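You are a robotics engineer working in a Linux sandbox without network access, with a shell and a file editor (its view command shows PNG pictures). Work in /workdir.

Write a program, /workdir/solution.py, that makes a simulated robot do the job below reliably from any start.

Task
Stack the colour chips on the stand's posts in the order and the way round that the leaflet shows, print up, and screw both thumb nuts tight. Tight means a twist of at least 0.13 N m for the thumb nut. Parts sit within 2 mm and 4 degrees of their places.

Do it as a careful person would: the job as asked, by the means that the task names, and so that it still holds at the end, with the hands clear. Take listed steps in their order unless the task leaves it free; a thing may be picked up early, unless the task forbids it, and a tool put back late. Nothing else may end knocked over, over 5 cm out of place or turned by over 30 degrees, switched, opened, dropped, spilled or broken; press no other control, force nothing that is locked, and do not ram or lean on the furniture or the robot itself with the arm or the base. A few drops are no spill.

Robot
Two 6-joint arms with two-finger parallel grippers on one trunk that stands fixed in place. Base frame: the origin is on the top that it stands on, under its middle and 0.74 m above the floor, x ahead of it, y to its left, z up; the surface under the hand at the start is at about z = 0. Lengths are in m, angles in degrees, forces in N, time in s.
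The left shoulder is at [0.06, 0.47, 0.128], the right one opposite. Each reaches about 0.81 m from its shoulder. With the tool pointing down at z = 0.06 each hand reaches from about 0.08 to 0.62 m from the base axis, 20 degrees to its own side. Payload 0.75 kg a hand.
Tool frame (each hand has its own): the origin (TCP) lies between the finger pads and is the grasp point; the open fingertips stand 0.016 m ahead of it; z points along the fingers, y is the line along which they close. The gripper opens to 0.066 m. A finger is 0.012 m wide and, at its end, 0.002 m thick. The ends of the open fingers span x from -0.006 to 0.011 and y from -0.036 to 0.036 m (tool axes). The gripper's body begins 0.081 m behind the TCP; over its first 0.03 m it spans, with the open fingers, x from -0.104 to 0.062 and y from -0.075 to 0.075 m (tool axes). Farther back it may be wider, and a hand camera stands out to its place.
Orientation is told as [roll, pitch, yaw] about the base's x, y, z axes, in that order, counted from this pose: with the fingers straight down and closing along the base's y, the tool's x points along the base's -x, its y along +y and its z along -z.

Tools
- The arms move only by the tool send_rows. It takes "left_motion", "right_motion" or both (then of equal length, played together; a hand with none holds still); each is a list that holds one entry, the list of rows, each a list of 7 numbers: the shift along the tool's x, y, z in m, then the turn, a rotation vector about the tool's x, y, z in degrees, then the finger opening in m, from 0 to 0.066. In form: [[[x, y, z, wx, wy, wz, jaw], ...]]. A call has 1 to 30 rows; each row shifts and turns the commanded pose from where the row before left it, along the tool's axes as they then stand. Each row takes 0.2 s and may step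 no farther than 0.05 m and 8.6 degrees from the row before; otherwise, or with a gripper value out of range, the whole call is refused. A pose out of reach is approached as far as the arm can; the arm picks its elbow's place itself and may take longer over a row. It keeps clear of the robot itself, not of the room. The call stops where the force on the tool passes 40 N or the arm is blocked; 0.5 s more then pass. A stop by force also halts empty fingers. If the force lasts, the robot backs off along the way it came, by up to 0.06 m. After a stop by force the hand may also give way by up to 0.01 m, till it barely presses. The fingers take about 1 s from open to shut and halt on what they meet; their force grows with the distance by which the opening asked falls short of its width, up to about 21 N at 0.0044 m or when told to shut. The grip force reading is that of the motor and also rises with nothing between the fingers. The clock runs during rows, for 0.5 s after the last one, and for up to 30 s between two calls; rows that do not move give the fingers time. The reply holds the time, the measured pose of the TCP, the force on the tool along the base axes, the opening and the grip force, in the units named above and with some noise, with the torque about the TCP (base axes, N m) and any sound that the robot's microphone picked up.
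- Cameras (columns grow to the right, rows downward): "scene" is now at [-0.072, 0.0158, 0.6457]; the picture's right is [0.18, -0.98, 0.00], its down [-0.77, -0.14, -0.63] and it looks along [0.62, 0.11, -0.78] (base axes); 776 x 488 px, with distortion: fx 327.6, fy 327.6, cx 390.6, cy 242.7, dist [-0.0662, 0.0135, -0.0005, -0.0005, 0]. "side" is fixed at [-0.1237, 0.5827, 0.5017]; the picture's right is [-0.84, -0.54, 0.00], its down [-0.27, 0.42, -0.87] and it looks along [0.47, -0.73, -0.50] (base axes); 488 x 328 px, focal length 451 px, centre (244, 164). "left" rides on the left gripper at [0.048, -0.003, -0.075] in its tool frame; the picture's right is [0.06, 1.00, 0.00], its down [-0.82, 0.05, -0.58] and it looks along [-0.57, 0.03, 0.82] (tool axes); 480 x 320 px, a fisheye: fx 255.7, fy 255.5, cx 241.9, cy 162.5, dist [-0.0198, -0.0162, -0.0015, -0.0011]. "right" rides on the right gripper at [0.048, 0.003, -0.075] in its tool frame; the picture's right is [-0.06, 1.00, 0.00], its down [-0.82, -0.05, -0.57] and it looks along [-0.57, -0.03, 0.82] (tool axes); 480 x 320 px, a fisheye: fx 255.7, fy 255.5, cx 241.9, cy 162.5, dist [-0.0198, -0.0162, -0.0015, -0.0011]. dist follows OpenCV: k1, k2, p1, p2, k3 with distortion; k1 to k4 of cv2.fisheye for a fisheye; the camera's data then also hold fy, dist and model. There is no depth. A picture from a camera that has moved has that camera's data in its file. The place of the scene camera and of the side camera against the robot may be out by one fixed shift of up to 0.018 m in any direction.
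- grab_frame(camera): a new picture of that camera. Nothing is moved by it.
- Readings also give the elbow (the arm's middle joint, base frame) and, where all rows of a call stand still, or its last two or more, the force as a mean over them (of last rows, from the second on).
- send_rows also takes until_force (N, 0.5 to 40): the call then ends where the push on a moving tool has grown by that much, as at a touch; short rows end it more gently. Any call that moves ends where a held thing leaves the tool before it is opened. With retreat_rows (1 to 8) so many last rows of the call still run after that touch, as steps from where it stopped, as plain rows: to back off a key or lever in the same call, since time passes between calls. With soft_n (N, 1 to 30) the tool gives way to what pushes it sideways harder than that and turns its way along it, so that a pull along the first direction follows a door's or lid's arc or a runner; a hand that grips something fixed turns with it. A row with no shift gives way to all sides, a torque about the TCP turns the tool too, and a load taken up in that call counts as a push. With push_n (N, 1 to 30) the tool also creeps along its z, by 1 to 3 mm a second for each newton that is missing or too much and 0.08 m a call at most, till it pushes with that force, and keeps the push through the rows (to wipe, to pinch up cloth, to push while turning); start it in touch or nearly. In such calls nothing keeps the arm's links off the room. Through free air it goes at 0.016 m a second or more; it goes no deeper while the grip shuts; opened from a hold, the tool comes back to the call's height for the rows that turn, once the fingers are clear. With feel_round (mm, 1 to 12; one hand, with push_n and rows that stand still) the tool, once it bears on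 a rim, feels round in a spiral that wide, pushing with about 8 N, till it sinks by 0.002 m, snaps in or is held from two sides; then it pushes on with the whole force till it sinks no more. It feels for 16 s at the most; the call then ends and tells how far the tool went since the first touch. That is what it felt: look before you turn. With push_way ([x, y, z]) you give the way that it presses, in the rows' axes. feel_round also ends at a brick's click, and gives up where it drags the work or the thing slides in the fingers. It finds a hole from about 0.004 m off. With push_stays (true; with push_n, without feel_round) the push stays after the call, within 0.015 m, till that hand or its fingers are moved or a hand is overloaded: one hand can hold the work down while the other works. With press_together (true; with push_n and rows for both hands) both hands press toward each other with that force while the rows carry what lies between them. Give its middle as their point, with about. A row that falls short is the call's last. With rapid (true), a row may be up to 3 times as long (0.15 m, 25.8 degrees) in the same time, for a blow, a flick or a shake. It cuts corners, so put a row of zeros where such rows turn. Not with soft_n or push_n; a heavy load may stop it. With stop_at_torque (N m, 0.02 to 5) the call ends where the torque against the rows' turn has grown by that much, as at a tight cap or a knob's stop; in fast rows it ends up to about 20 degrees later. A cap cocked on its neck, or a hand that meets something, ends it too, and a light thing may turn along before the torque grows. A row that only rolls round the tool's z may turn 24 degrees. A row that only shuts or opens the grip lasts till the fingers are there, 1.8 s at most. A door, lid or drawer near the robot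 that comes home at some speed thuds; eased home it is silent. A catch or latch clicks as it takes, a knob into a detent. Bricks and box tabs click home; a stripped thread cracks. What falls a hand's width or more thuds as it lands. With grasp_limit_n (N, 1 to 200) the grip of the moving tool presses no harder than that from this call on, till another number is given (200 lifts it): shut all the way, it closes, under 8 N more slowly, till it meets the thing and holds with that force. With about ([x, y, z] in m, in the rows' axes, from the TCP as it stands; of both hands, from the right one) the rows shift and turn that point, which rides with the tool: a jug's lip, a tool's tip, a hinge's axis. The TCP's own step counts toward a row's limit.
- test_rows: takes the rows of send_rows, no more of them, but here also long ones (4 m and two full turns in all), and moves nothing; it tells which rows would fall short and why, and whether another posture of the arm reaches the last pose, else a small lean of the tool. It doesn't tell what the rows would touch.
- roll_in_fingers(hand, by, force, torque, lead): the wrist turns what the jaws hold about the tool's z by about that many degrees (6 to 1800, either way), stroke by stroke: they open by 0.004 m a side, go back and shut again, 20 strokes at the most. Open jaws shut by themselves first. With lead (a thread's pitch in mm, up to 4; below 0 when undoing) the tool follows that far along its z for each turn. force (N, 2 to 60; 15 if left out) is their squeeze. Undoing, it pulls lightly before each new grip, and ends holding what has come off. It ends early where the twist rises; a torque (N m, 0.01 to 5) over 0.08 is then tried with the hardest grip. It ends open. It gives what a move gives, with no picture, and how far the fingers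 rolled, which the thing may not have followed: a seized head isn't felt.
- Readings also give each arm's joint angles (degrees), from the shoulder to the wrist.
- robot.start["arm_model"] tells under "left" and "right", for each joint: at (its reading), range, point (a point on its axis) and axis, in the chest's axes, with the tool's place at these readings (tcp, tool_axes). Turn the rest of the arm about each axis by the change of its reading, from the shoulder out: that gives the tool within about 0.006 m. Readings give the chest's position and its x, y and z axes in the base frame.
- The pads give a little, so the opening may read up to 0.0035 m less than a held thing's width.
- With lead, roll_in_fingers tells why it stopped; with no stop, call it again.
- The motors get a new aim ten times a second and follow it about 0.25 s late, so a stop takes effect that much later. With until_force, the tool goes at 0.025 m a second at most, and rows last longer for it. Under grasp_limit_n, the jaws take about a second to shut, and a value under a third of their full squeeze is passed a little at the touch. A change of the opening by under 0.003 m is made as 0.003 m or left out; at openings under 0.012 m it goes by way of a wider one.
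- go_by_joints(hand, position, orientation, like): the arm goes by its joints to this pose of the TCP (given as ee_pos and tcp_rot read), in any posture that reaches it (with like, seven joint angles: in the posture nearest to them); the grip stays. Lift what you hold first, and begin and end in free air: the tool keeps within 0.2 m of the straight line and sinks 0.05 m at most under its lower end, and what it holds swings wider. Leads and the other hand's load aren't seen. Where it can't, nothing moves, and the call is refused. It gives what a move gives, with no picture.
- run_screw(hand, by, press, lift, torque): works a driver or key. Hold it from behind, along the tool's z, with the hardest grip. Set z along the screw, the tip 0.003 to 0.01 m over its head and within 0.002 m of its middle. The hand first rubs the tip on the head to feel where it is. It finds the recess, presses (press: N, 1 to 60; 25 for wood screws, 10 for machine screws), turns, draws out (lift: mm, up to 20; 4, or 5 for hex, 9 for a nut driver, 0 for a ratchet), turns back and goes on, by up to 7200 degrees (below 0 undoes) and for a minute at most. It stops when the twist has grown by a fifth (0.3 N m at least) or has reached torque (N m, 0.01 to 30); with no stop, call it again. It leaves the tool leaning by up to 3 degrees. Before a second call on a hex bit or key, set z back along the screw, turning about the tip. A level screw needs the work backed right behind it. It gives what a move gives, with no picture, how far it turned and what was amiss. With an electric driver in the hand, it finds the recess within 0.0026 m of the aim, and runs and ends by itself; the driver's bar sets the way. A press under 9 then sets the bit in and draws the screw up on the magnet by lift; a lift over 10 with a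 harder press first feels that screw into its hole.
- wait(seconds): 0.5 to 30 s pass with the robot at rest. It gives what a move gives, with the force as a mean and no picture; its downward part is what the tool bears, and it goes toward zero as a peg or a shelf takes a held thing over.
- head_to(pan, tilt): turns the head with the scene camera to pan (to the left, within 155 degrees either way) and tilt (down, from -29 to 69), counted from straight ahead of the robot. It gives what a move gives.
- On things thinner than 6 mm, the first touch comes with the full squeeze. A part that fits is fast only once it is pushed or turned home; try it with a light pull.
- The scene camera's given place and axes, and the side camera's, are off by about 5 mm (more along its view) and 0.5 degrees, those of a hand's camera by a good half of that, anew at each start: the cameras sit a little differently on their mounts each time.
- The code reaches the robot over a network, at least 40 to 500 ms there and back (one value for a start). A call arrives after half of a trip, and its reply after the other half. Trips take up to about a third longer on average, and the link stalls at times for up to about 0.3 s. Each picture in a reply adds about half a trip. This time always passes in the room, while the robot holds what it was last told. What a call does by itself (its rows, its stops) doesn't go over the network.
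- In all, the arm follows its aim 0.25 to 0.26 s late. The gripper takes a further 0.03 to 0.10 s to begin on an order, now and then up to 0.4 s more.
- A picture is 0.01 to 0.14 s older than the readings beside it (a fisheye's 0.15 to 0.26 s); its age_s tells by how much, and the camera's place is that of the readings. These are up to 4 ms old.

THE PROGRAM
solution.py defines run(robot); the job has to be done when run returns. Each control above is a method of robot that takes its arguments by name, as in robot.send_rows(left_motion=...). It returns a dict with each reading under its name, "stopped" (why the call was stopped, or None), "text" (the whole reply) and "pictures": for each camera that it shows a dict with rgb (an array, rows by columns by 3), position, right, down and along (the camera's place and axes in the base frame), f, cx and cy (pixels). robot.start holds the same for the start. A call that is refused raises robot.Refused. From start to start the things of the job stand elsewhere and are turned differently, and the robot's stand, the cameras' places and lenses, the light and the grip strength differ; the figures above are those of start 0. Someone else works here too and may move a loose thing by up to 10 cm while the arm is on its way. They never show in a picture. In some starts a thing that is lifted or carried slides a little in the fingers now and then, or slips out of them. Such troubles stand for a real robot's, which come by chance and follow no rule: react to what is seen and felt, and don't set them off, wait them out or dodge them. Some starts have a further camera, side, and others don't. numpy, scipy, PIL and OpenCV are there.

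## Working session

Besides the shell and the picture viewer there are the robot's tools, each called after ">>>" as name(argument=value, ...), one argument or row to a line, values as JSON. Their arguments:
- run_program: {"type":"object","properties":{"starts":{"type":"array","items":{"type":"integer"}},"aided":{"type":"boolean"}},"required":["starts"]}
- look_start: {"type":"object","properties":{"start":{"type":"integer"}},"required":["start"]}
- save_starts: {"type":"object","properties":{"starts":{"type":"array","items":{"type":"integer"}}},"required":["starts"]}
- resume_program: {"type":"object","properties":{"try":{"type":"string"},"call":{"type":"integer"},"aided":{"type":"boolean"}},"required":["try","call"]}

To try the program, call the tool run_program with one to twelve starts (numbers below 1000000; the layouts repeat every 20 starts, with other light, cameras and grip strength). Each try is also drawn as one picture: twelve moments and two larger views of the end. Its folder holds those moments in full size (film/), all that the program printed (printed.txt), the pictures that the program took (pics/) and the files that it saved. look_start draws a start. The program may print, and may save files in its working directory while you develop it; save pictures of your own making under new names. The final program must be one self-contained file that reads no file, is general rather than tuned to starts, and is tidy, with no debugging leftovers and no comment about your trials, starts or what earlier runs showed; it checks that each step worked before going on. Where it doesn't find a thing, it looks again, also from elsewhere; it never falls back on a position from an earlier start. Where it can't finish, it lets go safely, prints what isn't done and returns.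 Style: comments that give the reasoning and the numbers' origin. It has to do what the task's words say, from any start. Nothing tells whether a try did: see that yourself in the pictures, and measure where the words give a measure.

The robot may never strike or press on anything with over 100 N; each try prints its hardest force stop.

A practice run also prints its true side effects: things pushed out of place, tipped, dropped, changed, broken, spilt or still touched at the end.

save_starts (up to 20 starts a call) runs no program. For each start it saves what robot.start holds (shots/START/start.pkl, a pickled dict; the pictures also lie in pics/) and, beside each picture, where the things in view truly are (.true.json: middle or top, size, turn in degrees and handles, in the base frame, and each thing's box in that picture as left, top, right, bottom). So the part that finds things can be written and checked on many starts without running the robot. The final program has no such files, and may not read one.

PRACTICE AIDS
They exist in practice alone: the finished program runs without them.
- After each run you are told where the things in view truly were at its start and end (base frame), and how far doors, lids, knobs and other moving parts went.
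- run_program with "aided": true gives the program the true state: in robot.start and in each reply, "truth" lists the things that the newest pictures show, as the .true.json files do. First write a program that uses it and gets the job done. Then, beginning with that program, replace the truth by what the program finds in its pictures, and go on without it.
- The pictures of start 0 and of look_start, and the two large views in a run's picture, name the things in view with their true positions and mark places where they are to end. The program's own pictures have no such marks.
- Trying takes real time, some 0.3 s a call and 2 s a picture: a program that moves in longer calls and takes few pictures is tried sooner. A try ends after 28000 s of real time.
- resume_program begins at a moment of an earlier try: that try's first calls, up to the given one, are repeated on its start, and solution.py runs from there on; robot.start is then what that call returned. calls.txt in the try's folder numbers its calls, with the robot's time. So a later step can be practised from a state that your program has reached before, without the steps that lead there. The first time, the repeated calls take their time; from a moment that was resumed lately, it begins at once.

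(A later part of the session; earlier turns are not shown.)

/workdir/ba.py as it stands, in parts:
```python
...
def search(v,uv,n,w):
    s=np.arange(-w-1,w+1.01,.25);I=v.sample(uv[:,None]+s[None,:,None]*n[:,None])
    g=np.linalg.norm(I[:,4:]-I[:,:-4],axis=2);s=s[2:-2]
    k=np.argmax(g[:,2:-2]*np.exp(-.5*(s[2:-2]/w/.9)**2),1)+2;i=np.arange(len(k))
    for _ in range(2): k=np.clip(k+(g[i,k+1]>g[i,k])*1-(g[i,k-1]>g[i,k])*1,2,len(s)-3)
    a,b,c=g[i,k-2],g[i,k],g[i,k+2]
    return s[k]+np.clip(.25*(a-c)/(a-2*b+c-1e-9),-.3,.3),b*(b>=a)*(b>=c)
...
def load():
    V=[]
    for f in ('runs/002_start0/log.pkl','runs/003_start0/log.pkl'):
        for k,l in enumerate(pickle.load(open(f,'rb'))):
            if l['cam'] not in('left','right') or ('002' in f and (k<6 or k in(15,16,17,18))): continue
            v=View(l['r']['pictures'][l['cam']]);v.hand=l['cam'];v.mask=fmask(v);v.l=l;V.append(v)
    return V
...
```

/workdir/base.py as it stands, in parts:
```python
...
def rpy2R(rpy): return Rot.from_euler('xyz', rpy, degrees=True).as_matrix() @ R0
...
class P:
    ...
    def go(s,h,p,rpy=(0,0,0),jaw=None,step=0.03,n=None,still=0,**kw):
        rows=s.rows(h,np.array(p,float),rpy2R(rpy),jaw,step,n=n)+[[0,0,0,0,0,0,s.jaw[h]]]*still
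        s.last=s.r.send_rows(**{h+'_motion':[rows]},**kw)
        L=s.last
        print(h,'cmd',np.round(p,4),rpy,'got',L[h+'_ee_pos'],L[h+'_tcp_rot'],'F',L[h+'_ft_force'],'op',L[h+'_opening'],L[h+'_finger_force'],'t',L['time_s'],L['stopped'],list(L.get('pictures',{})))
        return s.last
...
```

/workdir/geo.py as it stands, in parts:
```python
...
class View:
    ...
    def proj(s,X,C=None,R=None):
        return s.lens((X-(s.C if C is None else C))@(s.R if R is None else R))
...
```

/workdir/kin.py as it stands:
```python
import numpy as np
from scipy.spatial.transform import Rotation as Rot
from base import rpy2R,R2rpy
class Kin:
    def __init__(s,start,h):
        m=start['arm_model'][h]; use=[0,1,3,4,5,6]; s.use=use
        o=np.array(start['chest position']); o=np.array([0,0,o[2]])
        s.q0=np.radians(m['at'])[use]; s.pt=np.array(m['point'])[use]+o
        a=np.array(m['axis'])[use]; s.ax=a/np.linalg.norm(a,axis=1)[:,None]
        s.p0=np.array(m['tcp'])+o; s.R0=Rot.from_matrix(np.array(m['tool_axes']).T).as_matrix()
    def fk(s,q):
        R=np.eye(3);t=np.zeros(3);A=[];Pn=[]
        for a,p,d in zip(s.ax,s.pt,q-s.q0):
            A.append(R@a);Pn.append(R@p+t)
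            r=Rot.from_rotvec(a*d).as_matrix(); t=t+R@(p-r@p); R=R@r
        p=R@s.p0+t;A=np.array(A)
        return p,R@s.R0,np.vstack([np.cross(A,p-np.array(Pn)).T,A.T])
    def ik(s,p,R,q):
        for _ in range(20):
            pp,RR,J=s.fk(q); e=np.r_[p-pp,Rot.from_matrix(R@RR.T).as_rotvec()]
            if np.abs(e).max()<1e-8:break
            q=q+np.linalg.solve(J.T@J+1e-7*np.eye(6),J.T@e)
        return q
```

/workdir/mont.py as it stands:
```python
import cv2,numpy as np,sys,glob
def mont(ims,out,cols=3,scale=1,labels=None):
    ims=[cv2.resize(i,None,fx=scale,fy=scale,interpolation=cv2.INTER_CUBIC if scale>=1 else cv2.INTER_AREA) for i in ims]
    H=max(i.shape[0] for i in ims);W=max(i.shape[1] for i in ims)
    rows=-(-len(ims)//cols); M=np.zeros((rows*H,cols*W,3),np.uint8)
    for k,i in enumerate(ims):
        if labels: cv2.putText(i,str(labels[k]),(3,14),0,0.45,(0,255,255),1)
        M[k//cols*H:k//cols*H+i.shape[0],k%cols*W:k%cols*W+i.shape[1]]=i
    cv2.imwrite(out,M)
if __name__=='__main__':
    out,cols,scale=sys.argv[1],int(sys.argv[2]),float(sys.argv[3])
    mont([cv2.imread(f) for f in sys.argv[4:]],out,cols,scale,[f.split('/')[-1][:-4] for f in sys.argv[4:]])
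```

View /workdir/v/a.png

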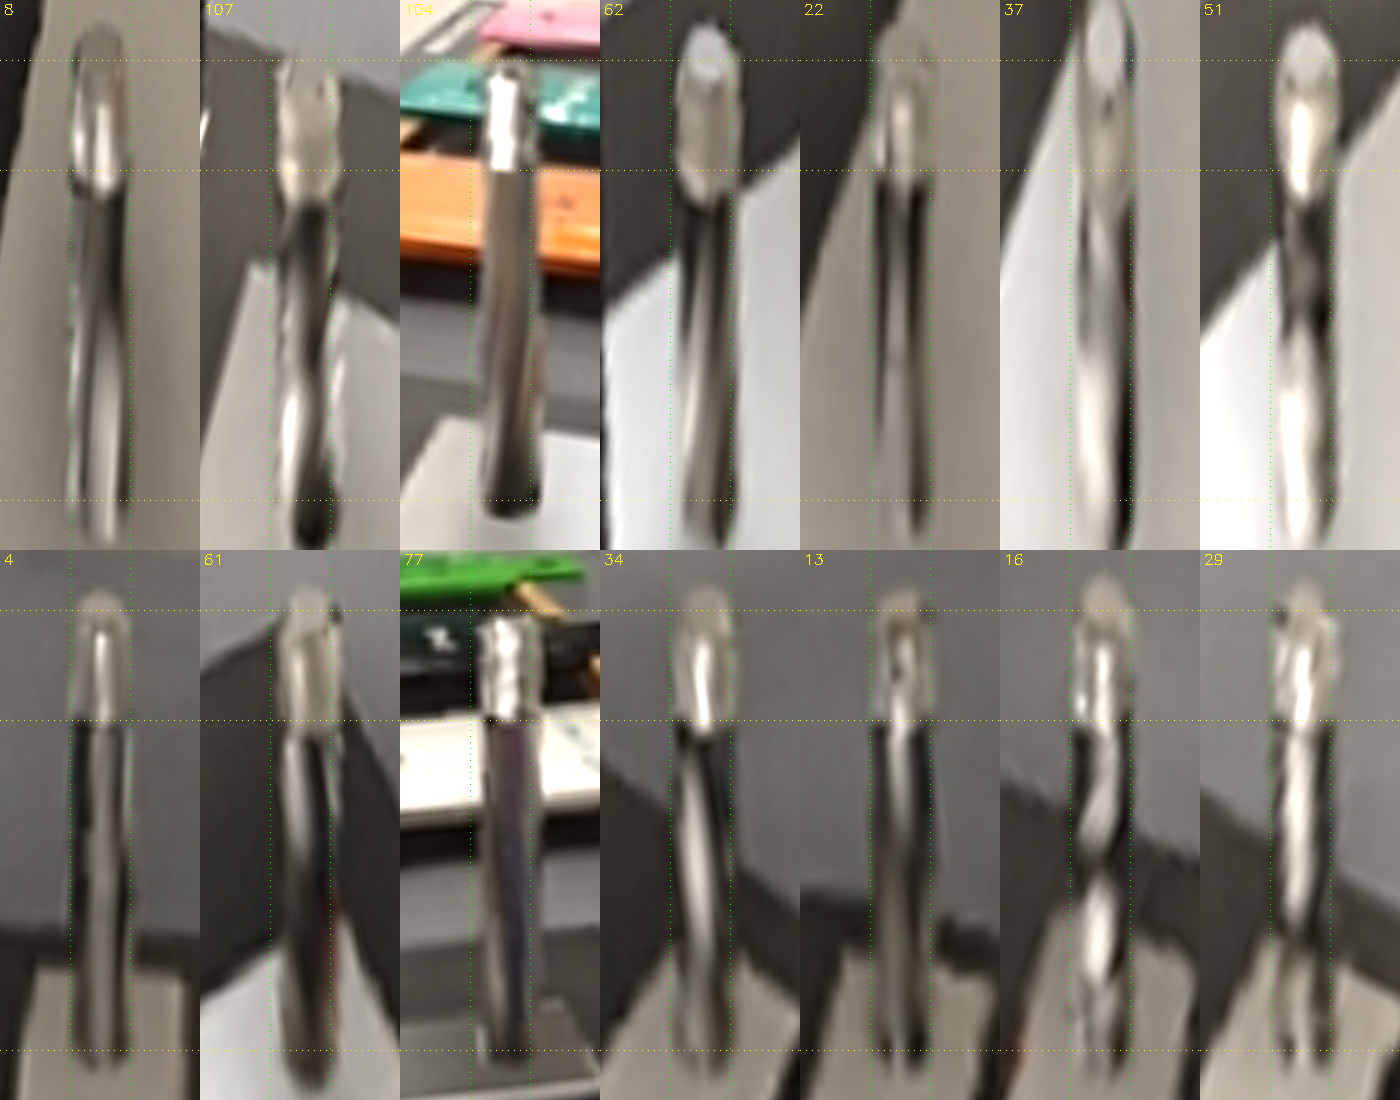

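```bash
cd /workdir
cat > kin2.py <<'EOF'
class Kin:
    def __init__(s,start,h):
        m=start['arm_model'][h]; use=[0,1,3,4,5,6]; s.use=use
        o=np.array(start['chest position']); o=np.array([0,0,o[2]])
        s.q0=np.radians(m['at'])[use]; s.pt=np.array(m['point'])[use]+o
        a=np.array(m['axis'])[use]; s.ax=a/np.linalg.norm(a,axis=1)[:,None]
        s.p0=np.array(m['tcp'])+o; s.R0=Rot.from_matrix(np.array(m['tool_axes']).T).as_matrix()
    def fk(s,q):
        R=np.eye(3);t=np.zeros(3);A=[];Pn=[]
        for a,p,d in zip(s.ax,s.pt,q-s.q0):
            A.append(R@a);Pn.append(R@p+t)
            r=Rot.from_rotvec(a*d).as_matrix(); t=t+R@(p-r@p); R=R@r
        p=R@s.p0+t;A=np.array(A)
        return p,R@s.R0,np.vstack([np.cross(A,p-np.array(Pn)).T,A.T])
    def ik(s,p,R,q):
        for _ in range(20):
            pp,RR,J=s.fk(q); e=np.r_[p-pp,Rot.from_matrix(R@RR.T).as_rotvec()]
            if np.abs(e).max()<1e-8:break
            q=q+np.linalg.solve(J.T@J+1e-7*np.eye(6),J.T@e)
        return q
EOF
cat base.py kin2.py > solution.py; cat >> solution.py <<'EOF'
def run(robot):
    p=P(robot); T=[]; h='right'; K=Kin(robot.start,h)
    def rec(tag,q):
        T.append(dict(tag=tag,h=h,q=q.copy(),last={k:v for k,v in p.last.items() if k not in('pictures','truth')}))
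    def goq(qs,tag):
        rows=[]
        for q in qs: rows+=p.rows(h,*K.fk(q)[:2],n=1)
        p.last=robot.send_rows(right_motion=[rows]); rec(tag,qs[-1])
    p.go('left',[0.25,0.36,0.25])
    c=np.array([0.336,-0.055,0.135])
    p.go('right',c); q=K.ik(*p.cmd[h],K.q0); rec('go',q)
    for k in range(4): goq([q],'still')
    for k in range(2): p.last=robot.wait(seconds=30); rec('wait',q)
    for j,st in ((0,.04),(1,.15),(2,.12),(3,.08),(4,.08),(5,.08)):
        for sg,n in ((1,14),(-1,24),(1,10)):
            for k in range(n):
                q[j]+=sg*np.radians(st); goq([q],'j%d'%j)
        p.last=robot.wait(seconds=30); rec('wait',q)
    for j in (1,2,4):
        for sg in (1,-1):
            q[j]+=sg*np.radians(3); goq([q],'step%d'%j)
            for k in range(4): goq([q],'still')
    rng=np.random.default_rng(0); q0=q.copy()
    A=np.radians([.3,1.5,1.4,.8,.8,.8])
    for m in range(12):
        q=q0+np.radians(rng.uniform(-1.5,1.5,6))
        if m<6: qs=[q+A*(-1)**k*(1-k/20) for k in range(21)]
        else: qs=[q+A*(-1)**(k//2)*(1-(k//2)/14) for k in range(29)]
        goq(qs,'dither%d'%(m//6)); goq([q],'still')
    pickle.dump(T,open('T.pkl','wb')); print('\n'*3000)
EOF
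cat > t3.py <<'EOF'
import pickle,numpy as np,glob
from kin import *
np.set_printoptions(precision=2,suppress=True,linewidth=250,floatmode='fixed',sign=' ')
st=pickle.load(open('shots/0/start.pkl','rb'))
T=pickle.load(open(sorted(glob.glob('runs/*/T.pkl'))[-1],'rb'))
k=Kin(st,'right');h='right'
def est(L):
    q=np.radians(L[h+'_joint angles'])[k.use];p,R,J=k.fk(q)
    e=np.r_[np.array(L[h+'_ee_pos'])-p,Rot.from_matrix(rpy2R(L[h+'_tcp_rot'])@R.T).as_rotvec()]
    W=1/np.r_[[1e-4]*3,[8e-4]*3]**2
    return q+np.linalg.solve((J.T*W)@J+np.eye(6)/7e-4**2,(J.T*W)@e)
for t in T: t['m']=est(t['last'])
for j in range(6):
    S=[t for t in T if t['tag']=='j%d'%j]
    print(j,'meas',' '.join('%d'%round(100*np.degrees(t['m'][j]-T[0]['q'][j])) for t in S))
    print(j,'err ',' '.join('%d'%round(100*np.degrees(t['q'][j]-t['m'][j])) for t in S))
for t in T:
    if t['tag'][0]!='j': print(t['tag'],t['last']['time_s'],np.degrees(t['q']-t['m']),(np.array(t['last']['right_ee_pos'])-k.fk(t['q'])[0])*1e3)
EOF
```

```text
(no output)
```

>>> run_program(
  starts=[0],
  aided=true,
)

```text
start 0: the program ran to its end; ended at 636 s after 356 calls; force stops 0; side effects: none; picture: runs/004_start0/film.png
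truly, at the start (base frame, m): black chip middle [0.408, 0.131, 0.018], turned -90.0 degrees; brown chip middle [0.28, -0.167, 0.018], turned -90.0 degrees; red chip middle [0.408, -0.315, 0.018], turned -90.0 degrees; orange chip middle [0.28, 0.057, 0.018], turned -90.0 degrees; yellow chip middle [0.28, -0.315, 0.018], turned -90.0 degrees; green chip middle [0.408, 0.205, 0.018], turned -90.0 degrees; teal chip middle [0.28, 0.131, 0.018], turned -90.0 degrees; blue chip middle [0.408, -0.167, 0.018], turned -90.0 degrees; purple chip middle [0.28, -0.241, 0.018], turned -90.0 degrees; pink chip middle [0.28, 0.205, 0.018], turned -90.0 degrees; cover chip middle [0.408, 0.057, 0.018], turned -90.0 degrees; thumb nut middle [0.156, -0.011, 0.007], turned -42.0 degrees; thumb nut middle [0.133, -0.103, 0.007], turned -28.0 degrees; chip stand middle [0.332, -0.055, 0.041], turned -90.0 degrees; kit board middle [0.345, -0.055, 0.008], turned -90.0 degrees; teal t-shirt middle [0.447, 0.468, 0.044], its own corners (two of the hem, then the upper outer ends) [[0.353, 0.46, 0.004], [0.457, 0.487, 0.002], [0.366, 0.339, 0.012], [0.378, 0.528, 0.001]], the middle of its top edge [0.557, 0.436, 0.004], 12% lying open
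truly, at the end (base frame, m): black chip middle [0.408, 0.131, 0.018], turned -90.0 degrees; brown chip middle [0.28, -0.167, 0.018], turned -90.0 degrees; red chip middle [0.408, -0.315, 0.018], turned -90.0 degrees; orange chip middle [0.28, 0.057, 0.018], turned -90.0 degrees; yellow chip middle [0.28, -0.315, 0.018], turned -90.0 degrees; green chip middle [0.408, 0.205, 0.018], turned -90.0 degrees; teal chip middle [0.28, 0.131, 0.018], turned -90.0 degrees; blue chip middle [0.408, -0.167, 0.018], turned -90.0 degrees; purple chip middle [0.28, -0.241, 0.018], turned -90.0 degrees; pink chip middle [0.28, 0.205, 0.018], turned -90.0 degrees; cover chip middle [0.408, 0.057, 0.018], turned -90.0 degrees; thumb nut middle [0.156, -0.011, 0.007], turned -42.0 degrees; thumb nut middle [0.133, -0.103, 0.007], turned -28.0 degrees; chip stand middle [0.332, -0.055, 0.041], turned -90.0 degrees; kit board middle [0.345, -0.055, 0.008], turned -90.0 degrees; colour chip leaflet middle [0.6, -0.079, 0.133], turned -90.0 degrees
```

```bash
cd /workdir; python3 t3.py
```

```text
0 meas -18 -17 -4 -3 -2 -2 18 17 19 19 31 31 40 40 40 40 41 42 42 41 38 39 37 24 23 23 22 11 11 7 6 -5 -6 -7 -18 -18 -27 -27 -27 -28 -29 -29 -29 -29 -27 -26 -26 -14
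0 err  22 25 16 19 22 26 10 15 17 21 13 17 12 16 12 8 3 -2 -6 -9 -10 -15 -17 -8 -11 -15 -18 -11 -15 -15 -18 -11 -14 -17 -10 -14 -9 -13 -9 -4 1 5 9 13 15 18 22 14
1 meas 2 2 2 2 32 34 41 43 53 98 101 113 128 139 140 140 142 141 145 144 143 141 142 141 139 138 120 117 112 94 93 71 52 38 19 13 -17 -18 -18 -20 -26 -26 -27 -28 -30 -29 -33 -32
1 err  13 28 43 58 43 56 64 77 82 52 64 67 67 71 55 40 23 9 -10 -24 -38 -51 -67 -81 -94 -108 -105 -117 -127 -124 -138 -131 -127 -128 -124 -133 -118 -132 -117 -100 -79 -64 -48 -32 -15 -1 18 32
2 meas 0 10 6 18 52 53 52 67 99 101 100 121 129 149 150 150 151 150 139 95 92 87 66 65 60 59 28 26 24 18 17 11 9 -24 -96 -98 -100 -106 -113 -108 -109 -110 -104 -87 -53 -49 -45 -39
2 err  12 14 30 30 8 19 32 29 9 19 32 23 27 19 6 -6 -19 -30 -31 1 -8 -15 -6 -17 -24 -35 -16 -26 -36 -42 -53 -59 -69 -48 12 2 -8 -14 5 12 25 38 44 39 17 25 33 39
3 meas 3 26 26 26 26 26 79 84 84 84 84 86 83 83 83 83 83 83 83 83 83 82 63 56 56 57 59 5 5 4 7 7 -17 -17 -17 -17 -17 -76 -77 -77 -77 -76 -22 -22 -22 -22 -22 -19
3 err  5 -10 -2 6 14 22 -23 -20 -12 -4 4 10 21 29 21 13 5 -3 -11 -19 -27 -34 -23 -24 -32 -41 -51 -5 -13 -20 -31 -39 -23 -31 -39 -47 -55 -4 5 13 21 28 -18 -10 -2 6 14 19
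4 meas 7 7 6 6 7 6 88 91 91 90 90 90 91 87 88 86 87 88 88 87 87 90 100 57 57 56 56 58 56 7 7 7 6 -53 -52 -56 -56 -56 -56 -57 -56 -54 -54 -63 -26 -23 -22 -26
4 err  1 9 18 26 33 42 -32 -27 -19 -10 -2 6 13 25 16 10 1 -8 -16 -23 -31 -42 -60 -25 -33 -40 -48 -58 -64 -23 -31 -39 -46 5 -4 -8 -16 -24 -16 -7 0 6 14 31 2 7 14 26
5 meas -5 -5 -5 -5 29 29 30 30 60 60 60 60 90 89 89 89 89 89 89 89 89 59 59 58 58 58 19 19 19 19 -21 -22 -22 -22 -22 -58 -58 -58 -58 -58 -58 -62 -62 -63 -63 -29 -29 -29
5 err  13 21 29 37 11 19 26 34 12 20 28 36 14 23 15 7 -1 -9 -17 -25 -33 -11 -19 -26 -34 -42 -11 -19 -27 -35 -3 -10 -18 -26 -34 -6 -14 -22 -14 -6 2 14 22 31 39 13 21 29
go 3.6 [ 0.24  0.41  0.63 -0.21 -0.47 -0.01] [ 1.50 -0.10  6.90]
still 4.5 [ 0.22  0.40  0.40 -0.18 -0.19 -0.02] [ 1.50  0.00  5.60]
still 5.5 [ 0.23  0.37  0.39 -0.22 -0.19 -0.01] [ 1.40  0.00  5.30]
still 6.4 [ 0.19  0.35  0.34 -0.17 -0.16  0.01] [ 1.30  0.10  4.80]
still 7.4 [ 0.18  0.32  0.34 -0.17 -0.17  0.01] [ 1.20  0.00  4.60]
wait 38.1 [ 0.17  0.07 -0.01 -0.15 -0.07  0.00] [ 0.60 -0.80  0.50]
wait 68.9 [ 0.18 -0.06 -0.01 -0.16 -0.06  0.01] [ 0.70 -0.70 -0.60]
wait 145.1 [ 0.06 -0.02 -0.20 -0.16  0.23  0.10] [ 0.00  0.00 -1.20]
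wait 221.3 [ 0.04  0.07  0.03 -0.16 -0.06  0.09] [-0.20  0.10  0.80]
wait 297.6 [ 0.01  0.02 -0.16 -0.03  0.14  0.11] [-0.10 -0.10 -0.70]
wait 374.2 [-0.01  0.04 -0.20  0.15  0.14  0.14] [ 0.20 -0.50 -0.70]
wait 450.8 [-0.04  0.02 -0.30  0.05  0.35  0.19] [-0.10  0.20 -1.40]
wait 527.5 [ 0.04  0.19 -0.46 -0.18  0.36  0.24] [-0.50 -0.30 -0.70]
step1 528.5 [ 0.02  0.50 -0.08 -0.15 -0.27  0.24] [-0.92 -0.74  3.99]
still 529.4 [ 0.02  0.48 -0.11 -0.15 -0.20  0.24] [-0.82 -0.64  3.69]
still 530.3 [ 0.03  0.48 -0.10 -0.15 -0.19  0.24] [-0.72 -0.64  3.69]
still 531.3 [ 0.03  0.46 -0.09 -0.15 -0.18  0.24] [-0.72 -0.54  3.59]
still 532.2 [ 0.03  0.41 -0.01 -0.15 -0.22  0.24] [-0.62 -0.44  3.59]
step1 533.2 [ 0.09 -1.34  0.01 -0.33 -0.17  0.32] [ -0.60  -0.20 -11.60]
still 534.1 [ 0.09 -1.29  0.02 -0.35 -0.17  0.33] [ -0.60  -0.20 -11.10]
still 535.0 [ 0.09 -1.25  0.01 -0.35 -0.17  0.33] [ -0.60  -0.20 -10.80]
still 536.0 [ 0.09 -1.21  0.03 -0.34 -0.15  0.32] [ -0.50  -0.10 -10.40]
still 536.9 [ 0.10 -1.21  0.09 -0.34 -0.19  0.33] [ -0.40  -0.10 -10.10]
step2 537.9 [ 0.12 -1.03  0.41 -0.17  0.02  0.31] [ 1.24  1.14 -6.67]
still 538.8 [ 0.10 -1.00  0.19 -0.15  0.03  0.30] [ 0.64  0.34 -7.57]
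still 539.8 [ 0.10 -0.98  0.18 -0.16  0.02  0.30] [ 0.54  0.24 -7.47]
still 540.7 [ 0.11 -0.91  0.07 -0.15  0.10  0.30] [ 0.54  0.14 -7.37]
still 541.6 [ 0.10 -0.90  0.07 -0.16  0.09  0.30] [ 0.44  0.14 -7.27]
step2 542.6 [ 0.09 -0.92 -0.78 -0.17  0.03  0.32] [ -1.50  -2.60 -12.00]
still 543.5 [ 0.08 -0.91 -0.69 -0.16  0.03  0.31] [ -1.30  -2.30 -11.50]
still 544.5 [ 0.09 -0.90 -0.66 -0.18  0.06  0.32] [ -1.20  -2.10 -11.20]
still 545.4 [ 0.09 -0.85 -0.64 -0.18  0.07  0.32] [ -1.10  -1.90 -10.70]
still 546.4 [ 0.08 -0.82 -0.60 -0.17  0.04  0.31] [ -1.20  -1.90 -10.20]
step4 547.3 [ 0.09 -0.80 -0.37 -0.15  0.45  0.33] [ 0.29  0.01 -8.78]
still 548.2 [ 0.09 -0.78 -0.35 -0.16  0.32  0.34] [ 0.09 -0.29 -8.38]
still 549.2 [ 0.07 -0.73 -0.39 -0.15  0.36  0.33] [-0.11 -0.29 -8.28]
still 550.1 [ 0.07 -0.70 -0.38 -0.15  0.34  0.33] [-0.11 -0.29 -7.98]
still 551.0 [ 0.07 -0.69 -0.32 -0.15  0.29  0.33] [-0.11 -0.29 -7.48]
step4 552.0 [ 0.07 -0.68 -0.30 -0.16 -0.27  0.30] [-1.20 -1.80 -7.40]
still 553.0 [ 0.07 -0.65 -0.28 -0.19 -0.19  0.31] [-1.00 -1.50 -7.10]
still 553.9 [ 0.07 -0.65 -0.23 -0.15 -0.18  0.30] [-0.80 -1.30 -6.90]
still 554.9 [ 0.07 -0.64 -0.20 -0.17 -0.16  0.31] [-0.70 -1.10 -6.60]
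still 555.8 [ 0.07 -0.62 -0.18 -0.18 -0.16  0.31] [-0.70 -1.00 -6.30]
dither0 560.8 [ 0.09 -0.41 -0.10 -0.23 -0.07  0.05] [-0.34 -0.44 -4.09]
still 561.7 [ 0.07 -0.39 -0.09 -0.20 -0.06  0.04] [-0.34 -0.34 -3.89]
dither0 566.6 [-0.04 -0.05  0.05 -0.17 -0.00  0.01] [-0.71  0.72 -0.16]
still 567.6 [-0.04 -0.04  0.01 -0.17  0.05  0.01] [-0.71  0.72 -0.26]
dither0 572.5 [-0.03 -0.59  0.12 -0.10  0.23  0.05] [ 0.30  1.52 -4.44]
still 573.5 [-0.02 -0.60  0.10 -0.10  0.23  0.05] [ 0.30  1.32 -4.64]
dither0 578.4 [ 0.04 -0.00 -0.07 -0.09  0.06 -0.02] [-0.01 -0.07 -0.38]
still 579.4 [ 0.05 -0.01 -0.07 -0.09  0.07 -0.01] [ 0.09 -0.07 -0.38]
dither0 584.3 [ 0.03 -0.36 -0.02 -0.11 -0.13 -0.02] [-0.36 -0.42 -3.11]
still 585.3 [ 0.04 -0.35  0.01 -0.11 -0.13 -0.02] [-0.26 -0.32 -2.91]
dither0 590.2 [ 0.02 -0.37 -0.00 -0.19 -0.10 -0.05] [-0.58  0.07 -3.28]
still 591.2 [ 0.01 -0.37  0.01 -0.19 -0.10 -0.06] [-0.58  0.17 -3.18]
dither1 597.7 [ 0.03 -0.33  0.02 -0.29 -0.06  0.07] [-0.70  0.24 -2.75]
still 598.7 [ 0.04 -0.32  0.01 -0.29 -0.07  0.08] [-0.70  0.14 -2.65]
dither1 605.2 [-0.06 -0.17 -0.33 -0.14 -0.01  0.17] [-1.57 -0.56 -3.24]
still 606.2 [-0.07 -0.20 -0.24 -0.11 -0.07  0.16] [-1.47 -0.46 -3.04]
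dither1 612.7 [-0.09 -0.31 -0.04 -0.13 -0.25 -0.10] [-1.69 -0.18 -2.80]
still 613.7 [-0.09 -0.29 -0.02 -0.13 -0.25 -0.10] [-1.59 -0.08 -2.50]
dither1 620.2 [-0.03 -0.28  0.17 -0.14  0.16 -0.01] [ 0.12  1.52 -1.52]
still 621.2 [-0.02 -0.28  0.18 -0.17  0.15 -0.01] [ 0.12  1.52 -1.52]
dither1 627.7 [ 0.01 -0.19 -0.19 -0.04  0.01  0.14] [-0.35 -0.44 -2.69]
still 628.7 [-0.00 -0.17 -0.18 -0.03  0.04  0.14] [-0.35 -0.34 -2.49]
dither1 635.3 [-0.10 -0.17 -0.38 -0.04  0.43 -0.02] [-0.86  0.57 -3.41]
still 636.3 [-0.11 -0.20 -0.30 -0.07  0.12 -0.02] [-1.46  0.07 -3.31]
```

>>> save_starts(
  starts=[120,341,562,783,904,1125,1346,1567,1788,1909,2130,2351,2572,2793,2914,3135,3356,3577,3798,3919],
)

```text
shots/120: start.pkl, pics/000_scene.true.json, pics/000_right.true.json, pics/000_left.true.json, pics/000_side.true.json
shots/341: start.pkl, pics/000_scene.true.json, pics/000_right.true.json, pics/000_left.true.json, pics/000_side.true.json
shots/562: start.pkl, pics/000_scene.true.json, pics/000_right.true.json, pics/000_left.true.json, pics/000_side.true.json
shots/783: start.pkl, pics/000_scene.true.json, pics/000_right.true.json, pics/000_left.true.json, pics/000_side.true.json
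shots/904: start.pkl, pics/000_scene.true.json, pics/000_right.true.json, pics/000_left.true.json, pics/000_side.true.json
shots/1125: start.pkl, pics/000_scene.true.json, pics/000_right.true.json, pics/000_left.true.json, pics/000_side.true.json
shots/1346: start.pkl, pics/000_scene.true.json, pics/000_right.true.json, pics/000_left.true.json, pics/000_side.true.json
shots/1567: start.pkl, pics/000_scene.true.json, pics/000_right.true.json, pics/000_left.true.json, pics/000_side.true.json
shots/1788: start.pkl, pics/000_scene.true.json, pics/000_right.true.json, pics/000_left.true.json, pics/000_side.true.json
shots/1909: start.pkl, pics/000_scene.true.json, pics/000_right.true.json, pics/000_left.true.json, pics/000_side.true.json
shots/2130: start.pkl, pics/000_scene.true.json, pics/000_right.true.json, pics/000_left.true.json, pics/000_side.true.json
shots/2351: start.pkl, pics/000_scene.true.json, pics/000_right.true.json, pics/000_left.true.json, pics/000_side.true.json
shots/2572: start.pkl, pics/000_scene.true.json, pics/000_right.true.json, pics/000_left.true.json, pics/000_side.true.json
shots/2793: start.pkl, pics/000_scene.true.json, pics/000_right.true.json, pics/000_left.true.json, pics/000_side.true.json
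shots/2914: start.pkl, pics/000_scene.true.json, pics/000_right.true.json, pics/000_left.true.json, pics/000_side.true.json
shots/3135: start.pkl, pics/000_scene.true.json, pics/000_right.true.json, pics/000_left.true.json, pics/000_side.true.json
shots/3356: start.pkl, pics/000_scene.true.json, pics/000_right.true.json, pics/000_left.true.json, pics/000_side.true.json
shots/3577: start.pkl, pics/000_scene.true.json, pics/000_right.true.json, pics/000_left.true.json, pics/000_side.true.json
shots/3798: start.pkl, pics/000_scene.true.json, pics/000_right.true.json, pics/000_left.true.json, pics/000_side.true.json
shots/3919: start.pkl, pics/000_scene.true.json, pics/000_right.true.json, pics/000_left.true.json, pics/000_side.true.json
```

```bash
cd /workdir
python3 -c "
import pickle,glob,numpy as np,cv2,json
from base import *
from mont import mont
np.set_printoptions(precision=2,suppress=True,linewidth=200)
ims=[];sc=[]
for f in sorted(glob.glob('shots/*/start.pkl'),key=lambda s:int(s.split('/')[1])):
    s=pickle.load(open(f,'rb'));n=int(f.split('/')[1])
    h='right';p=s['pictures'][h];R=rpy2R(s[h+'_tcp_rot'])
    T={x['name']:x for x in json.load(open(f'shots/{n}/pics/000_scene.true.json'))['things']}
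    if n<4 or n>19: print(n,len(s['pictures']),R.T@(p['position']-s[h+'_ee_pos'])*1e3,R.T@p['along'],p['rgb'].shape[:2],p['f'],p['cx'],p['cy'],s['pictures']['scene']['f'],s['arm_model'][h]['point'][1],s['chest position'][2],T['black chip']['centre'],T['chip stand']['centre'],T['chip stand']['yaw'],T['thumb nut']['centre'])
    if n>19: ims.append(p['rgb'][...,::-1])
mont(ims,'v/a.png',4,0.8)
"
```

```text
0 4 [ 47.64   3.18 -75.45] [-0.57 -0.03  0.82] (320, 480) 255.7 241.9 162.5 327.6 [0.06, -0.47, 0.0] 0.128 [0.408, 0.131, 0.018] [0.332, -0.055, 0.041] -90.0 [0.133, -0.103, 0.007]
1 4 [ 48.04   3.09 -75.53] [-0.57 -0.03  0.82] (320, 480) 255.7 241.9 162.5 416.4 [0.06, -0.47, 0.0] 0.128 [0.408, 0.131, 0.018] [0.332, -0.055, 0.041] -90.0 [0.141, -0.163, 0.007]
2 4 [ 47.07   2.62 -75.25] [-0.57 -0.03  0.82] (320, 480) 255.7 241.9 162.5 341.5 [0.06, -0.47, 0.0] 0.128 [0.408, 0.081, 0.018] [0.332, -0.105, 0.041] -90.0 [0.15, -0.14, 0.007]
3 4 [ 47.21   3.04 -75.17] [-0.57 -0.04  0.82] (320, 480) 255.7 241.9 162.5 378.0 [0.06, -0.47, 0.0] 0.1281 [0.408, 0.131, 0.018] [0.332, -0.055, 0.041] -90.0 [0.14, -0.109, 0.007]
120 4 [ 47.58   2.41 -75.35] [-0.57 -0.04  0.82] (320, 480) 255.7 241.9 162.5 364.9 [0.06, -0.47, 0.0] 0.1281 [0.408, 0.131, 0.018] [0.332, -0.055, 0.041] -90.0 [0.133, -0.103, 0.007]
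341 4 [ 47.68   2.42 -75.44] [-0.57 -0.04  0.82] (320, 480) 255.7 241.9 162.5 431.6 [0.06, -0.47, 0.0] 0.128 [0.408, 0.131, 0.018] [0.332, -0.055, 0.041] -90.0 [0.141, -0.163, 0.007]
562 4 [ 47.64   2.62 -75.52] [-0.57 -0.03  0.82] (320, 480) 255.7 241.9 162.5 332.5 [0.06, -0.47, 0.0] 0.1281 [0.408, 0.081, 0.018] [0.332, -0.105, 0.041] -90.0 [0.15, -0.14, 0.007]
783 4 [ 47.78   2.68 -75.14] [-0.57 -0.03  0.82] (320, 480) 255.7 241.9 162.5 367.5 [0.06, -0.47, 0.0] 0.128 [0.408, 0.131, 0.018] [0.332, -0.055, 0.041] -90.0 [0.14, -0.109, 0.007]
904 4 [ 47.57   2.86 -74.94] [-0.57 -0.03  0.82] (320, 480) 255.7 241.9 162.5 411.9 [0.06, -0.47, 0.0] 0.1281 [0.408, 0.131, 0.018] [0.332, -0.055, 0.041] -90.0 [0.195, -0.267, 0.01]
1125 4 [ 47.8    3.22 -75.15] [-0.57 -0.03  0.82] (320, 480) 255.7 241.9 162.5 331.0 [0.06, -0.47, 0.0] 0.1278 [0.408, 0.031, 0.018] [0.332, -0.155, 0.041] -90.0 [0.133, -0.106, 0.007]
1346 4 [ 47.91   2.66 -75.6 ] [-0.57 -0.04  0.82] (320, 480) 255.7 241.9 162.5 320.6 [0.06, -0.47, 0.0] 0.1281 [0.408, 0.031, 0.018] [0.332, -0.155, 0.041] -90.0 [0.213, -0.176, 0.015]
1567 4 [ 47.7    3.39 -75.28] [-0.57 -0.03  0.82] (320, 480) 255.7 241.9 162.5 325.6 [0.06, -0.47, 0.0] 0.1279 [0.358, 0.131, 0.018] [0.282, -0.055, 0.041] -90.0 [0.129, -0.261, 0.007]
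1788 4 [ 47.85   3.04 -75.43] [-0.57 -0.03  0.82] (320, 480) 255.7 241.9 162.5 324.8 [0.06, -0.47, 0.0] 0.1281 [0.408, 0.131, 0.018] [0.332, -0.055, 0.041] -90.0 [0.146, -0.11, 0.007]
1909 4 [ 47.77   2.79 -75.45] [-0.57 -0.04  0.82] (320, 480) 255.7 241.9 162.5 389.9 [0.06, -0.47, 0.0] 0.1278 [0.408, 0.131, 0.018] [0.332, -0.055, 0.041] -90.0 [0.152, -0.158, 0.007]
2130 4 [ 48.01   3.08 -75.5 ] [-0.57 -0.03  0.82] (320, 480) 255.7 241.9 162.5 390.8 [0.06, -0.47, 0.0] 0.1279 [0.408, 0.081, 0.018] [0.332, -0.105, 0.041] -90.0 [0.127, -0.173, 0.007]
2351 4 [ 47.32   2.47 -75.3 ] [-0.57 -0.03  0.82] (320, 480) 255.7 241.9 162.5 375.2 [0.06, -0.47, 0.0] 0.1281 [0.408, 0.031, 0.018] [0.332, -0.155, 0.041] -90.0 [0.092, -0.21, 0.007]
2572 4 [ 47.48   2.64 -75.44] [-0.58 -0.03  0.82] (320, 480) 255.7 241.9 162.5 427.7 [0.06, -0.47, 0.0] 0.128 [0.408, 0.031, 0.018] [0.332, -0.155, 0.041] -90.0 [0.174, -0.139, 0.007]
2793 4 [ 47.47   3.21 -75.16] [-0.57 -0.03  0.82] (320, 480) 255.7 241.9 162.5 406.3 [0.06, -0.47, 0.0] 0.1282 [0.408, 0.131, 0.018] [0.332, -0.055, 0.041] -90.0 [0.157, -0.148, 0.007]
2914 4 [ 47.61   2.65 -75.56] [-0.57 -0.03  0.82] (320, 480) 255.7 241.9 162.5 380.1 [0.06, -0.47, 0.0] 0.1282 [0.408, 0.031, 0.018] [0.332, -0.155, 0.041] -90.0 [0.156, -0.091, 0.007]
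3135 4 [ 47.12   3.09 -75.21] [-0.57 -0.03  0.82] (320, 480) 255.7 241.9 162.5 409.4 [0.06, -0.47, 0.0] 0.1278 [0.408, 0.031, 0.018] [0.332, -0.155, 0.041] -90.0 [0.195, -0.249, 0.01]
3356 4 [ 47.44   3.31 -75.34] [-0.57 -0.03  0.82] (320, 480) 255.7 241.9 162.5 381.5 [0.06, -0.47, 0.0] 0.1281 [0.408, 0.131, 0.018] [0.332, -0.055, 0.041] -90.0 [0.167, -0.04, 0.007]
3577 4 [ 47.64   2.53 -75.12] [-0.57 -0.04  0.82] (320, 480) 255.7 241.9 162.5 327.2 [0.06, -0.47, 0.0] 0.1281 [0.408, 0.131, 0.018] [0.332, -0.055, 0.041] -90.0 [0.093, -0.152, 0.007]
3798 4 [ 47.07   2.72 -75.35] [-0.57 -0.04  0.82] (320, 480) 255.7 241.9 162.5 336.0 [0.06, -0.47, 0.0] 0.1279 [0.408, 0.131, 0.018] [0.332, -0.055, 0.041] -90.0 [0.138, -0.199, 0.007]
3919 4 [ 47.71   2.51 -75.51] [-0.57 -0.04  0.82] (320, 480) 255.7 241.9 162.5 391.2 [0.06, -0.47, 0.0] 0.1281 [0.408, 0.031, 0.018] [0.332, -0.155, 0.041] -90.0 [0.148, -0.201, 0.007]
```

View /workdir/v/a.png

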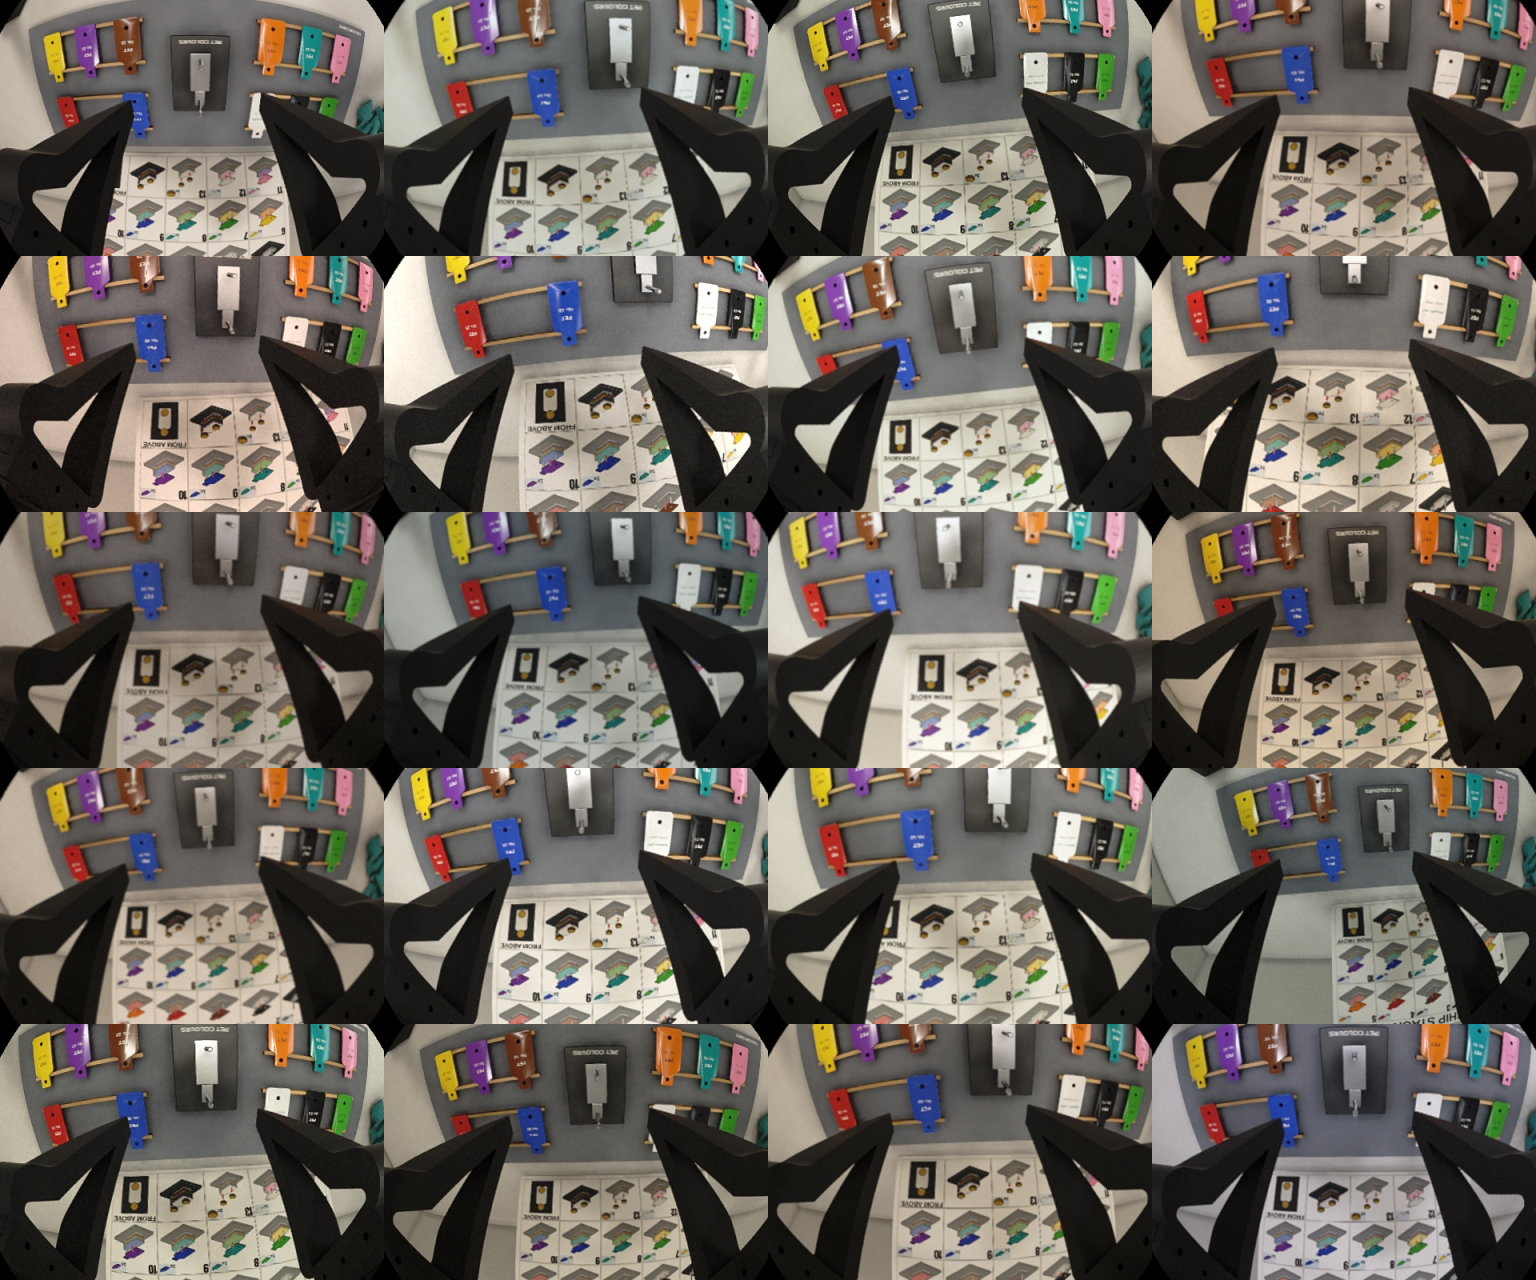

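```bash
cd /workdir; cat > fing.py <<'EOF'
from geo import *
from ba import search
from base import rpy2R
import glob
from scipy.optimize import least_squares
np.set_printoptions(precision=2,suppress=True,linewidth=200)
L=pickle.load(open('runs/003_start0/log.pkl','rb'))
for l in L[1::5]:
    h=l['cam'];v=View(l['r']['pictures'][h]);R=rpy2R(l['last'][h+'_tcp_rot']);print(h,R.T@(v.C-l['last'][h+'_ee_pos'])*1e3,Rot.from_matrix(R.T@v.R).as_euler('xyz',degrees=True),l['last'][h+'_tcp_rot'])
V=[]
def add(pic,L,h,gid):
    v=View(pic);R=rpy2R(L[h+'_tcp_rot']);v.C=v.C0=R.T@(v.C-L[h+'_ee_pos']);v.R=R.T@v.R;v.op=L[h+'_opening'];v.gid=gid;V.append(v)
L=pickle.load(open('runs/002_start0/log.pkl','rb'))
for k in (17,15,16): add(L[k]['r']['pictures']['right'],L[k]['last'],'right',0)
g=0
for f in glob.glob('shots/*/start.pkl'):
    s=pickle.load(open(f,'rb'))
    for h in('left','right'): g+=1;add(s['pictures'][h],s,h,g)
obs={'A':[(0,-1,276,211),(0,1,568,195),(1,-1,331,207),(1,1,512,196)],'B':[(0,-1,285,245),(0,1,562,230),(1,-1,338,243),(1,1,509,235)],
'C':[(0,-1,220,544),(0,1,648,520),(1,-1,293,544),(1,1,576,528)],'D':[(0,-1,105,322),(0,1,742,281),(1,-1,155,322),(1,1,685,290)],'E':[(1,-1,40,325),(1,1,800,285),(2,-1,149,327),(2,1,704,302)]}
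at=lambda P,v,sg:(P+[0,v.op/2,0])*[1,sg,1]
Pt={}
for k,o in obs.items():
    r=least_squares(lambda P:np.concatenate([V[i].proj(at(P,V[i],sg))-(np.array([x,y])/1.7-.2) for i,sg,x,y in o]),[0,0,0.]);Pt[k]=r.x;print(k,r.x*1e3,abs(r.fun).max())
P=np.array([Pt[k] for k in 'CBAD']);P=np.vstack([P[:3],P[2:]])
segs=[(0,1,24),(1,2,5),(3,4,24)]
def samples(P,v):
    X=[];T=[]
    for sg in(-1,1):
        for a,b,n in segs:
            A,B=at(P[a],v,sg),at(P[b],v,sg);t=np.linspace(.2,.8,n) if n==5 else np.linspace(.04,.93,n);X.append(A+t[:,None]*(B-A));T.append(np.tile(B-A,(n,1)))
    return np.vstack(X),np.vstack(T)
D=np.zeros((g+1,3))
for v in V:
    v.img=np.repeat(np.log(v.img.max(2,keepdims=True).clip(0,70)+10)*40,3,2).astype(np.float32)
U=[v for i,v in enumerate(V) if i!=2]
for it,w in enumerate((16,12,8,6,4,3,3,2,2)):
    for v in U:
        v.C=v.C0+D[v.gid];X,T=samples(P,v);uv=v.proj(X);t=v.proj(X+T*1e-3)-uv;t/=np.linalg.norm(t,axis=1)[:,None];n=np.c_[-t[:,1],t[:,0]];d,gr=search(v,uv,n,w);v.o=(uv+n*d[:,None],n*((gr>6)&(uv[:,1]<315))[:,None])
    def f(p):
        P=p[:15].reshape(5,3)*1e-3;D=p[15:].reshape(-1,3)*1e-3
        return np.concatenate([((v.proj(samples(P,v)[0],v.C0+D[v.gid])-v.o[0])*v.o[1]).sum(1) for v in U])
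    p=np.r_[P.ravel(),D.ravel()]*1e3;idx=np.concatenate([np.full(106,v.gid) for v in U])
    p0=np.r_[[-6,0,-50,-6,0,16,6,0,16,6,1,16],p[12:15],np.zeros(D.size)];pw=np.r_[np.array([.01,1,.1,.01,30,30,.01,30,30,.01,.1,30,.1,.1,.1]),np.full(D.size,.25/4)]
    if it==0: p0[2]=p[2];zc=p[2]
    p0[2]=zc
    for _ in range(4):
        r=f(p);J=np.zeros((len(r),len(p)))
        for j in range(15): q=p.copy();q[j]+=.01;J[:,j]=(f(q)-r)/.01
        for j in range(3): q=p.copy();q[15+j::3]+=.01;J[np.arange(len(r)),15+3*idx+j]=(f(q)-r)/.01
        W=1/(1+(r/(w/5))**2);p=p-np.linalg.solve((J.T*W)@J+np.diag(pw),(J.T*W)@r+pw*(p-p0))
    P=p[:15].reshape(5,3)*1e-3;D=p[15:].reshape(-1,3)*1e-3
print(np.median(abs(r)),np.percentile(abs(r),90));print(P*1e3);print(D.mean(0)*1e3,D.std(0)*1e3,abs(D).max(0)*1e3,D[0]*1e3)
print(np.sort([np.median(abs(x)) for x in r.reshape(-1,106)])[-10:],np.median(abs(r[:106])),np.median(abs(r[106:212])))
for k in 'DE':
    r=least_squares(lambda P:np.concatenate([V[i].proj(at(P,V[i],sg),V[i].C0+D[0])-(np.array([x,y])/1.7-.2) for i,sg,x,y in obs[k]]),[0,0,0.]);print(k,r.x*1e3,abs(r.fun).max())
EOF
python3 fing.py
```

```text
right [ 47.97   3.02 -75.33] [-35.17  -0.    93.46] [0.0, 0.2, -0.1]
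right [ 47.57   3.13 -75.42] [-35.11   0.02  93.42] [-0.6, 0.5, -0.1]
right [ 47.54   3.49 -75.5 ] [-35.14   0.02  93.47] [-0.4, 0.4, -0.1]
right [ 47.47   3.36 -75.52] [-35.17   0.01  93.4 ] [-0.5, 0.5, -0.1]
right [ 47.73   3.19 -75.19] [-35.13   0.03  93.46] [-0.4, 0.4, -0.1]
right [ 47.72   3.23 -75.46] [-35.08   0.06  93.46] [0.2, 0.4, 0.2]
right [ 47.72   3.33 -75.26] [-35.17  -0.    93.44] [-0.2, 0.3, -1.7]
right [ 48.19   3.15 -75.09] [-35.15   0.02  93.45] [9.5, 7.6, -49.7]
right [ 47.52   3.62 -75.94] [-35.21  -0.01  93.48] [-3.2, 1.7, -17.5]
right [ 46.94   3.15 -76.05] [-35.11  -0.01  93.41] [-9.3, 3.0, 42.8]
left [ 48.42  -2.37 -75.73] [-35.18   0.11  86.6 ] [8.2, 0.1, -26.4]
left [ 48.08  -2.57 -75.9 ] [-35.11  -0.06  86.58] [-4.5, 1.5, 5.2]
A [-0.77  5.37 27.59] 9.093800717543502
B [-12.24   5.17  27.95] 8.455315733561065
C [-31.65   7.92 -49.53] 10.326954780300468
D [  3.84  29.59 -22.62] 5.774584810871886
E [ 19.48  33.19 -43.  ] 13.766515340674019
0.19977177990345155 0.6870179424755305
[[-20.47   4.82 -43.96]
 [ -1.02  -0.03  15.91]
 [  5.83   0.03  15.96]
 [  7.97   0.9   16.  ]
 [ 19.63   9.04 -48.18]]
[0.01 0.44 0.67] [2.06 1.75 4.24] [ 4.63  3.9  22.44] [ 1.58 -2.85  4.95]
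[0.28 0.28 0.3  0.3  0.32 0.32 0.33 0.34 0.37 0.51] 0.3043000027645939 0.5103428807124508
D [  9.44  24.44 -22.59] 4.612264187184337
E [ 24.08  28.84 -41.56] 3.870033887236218
```

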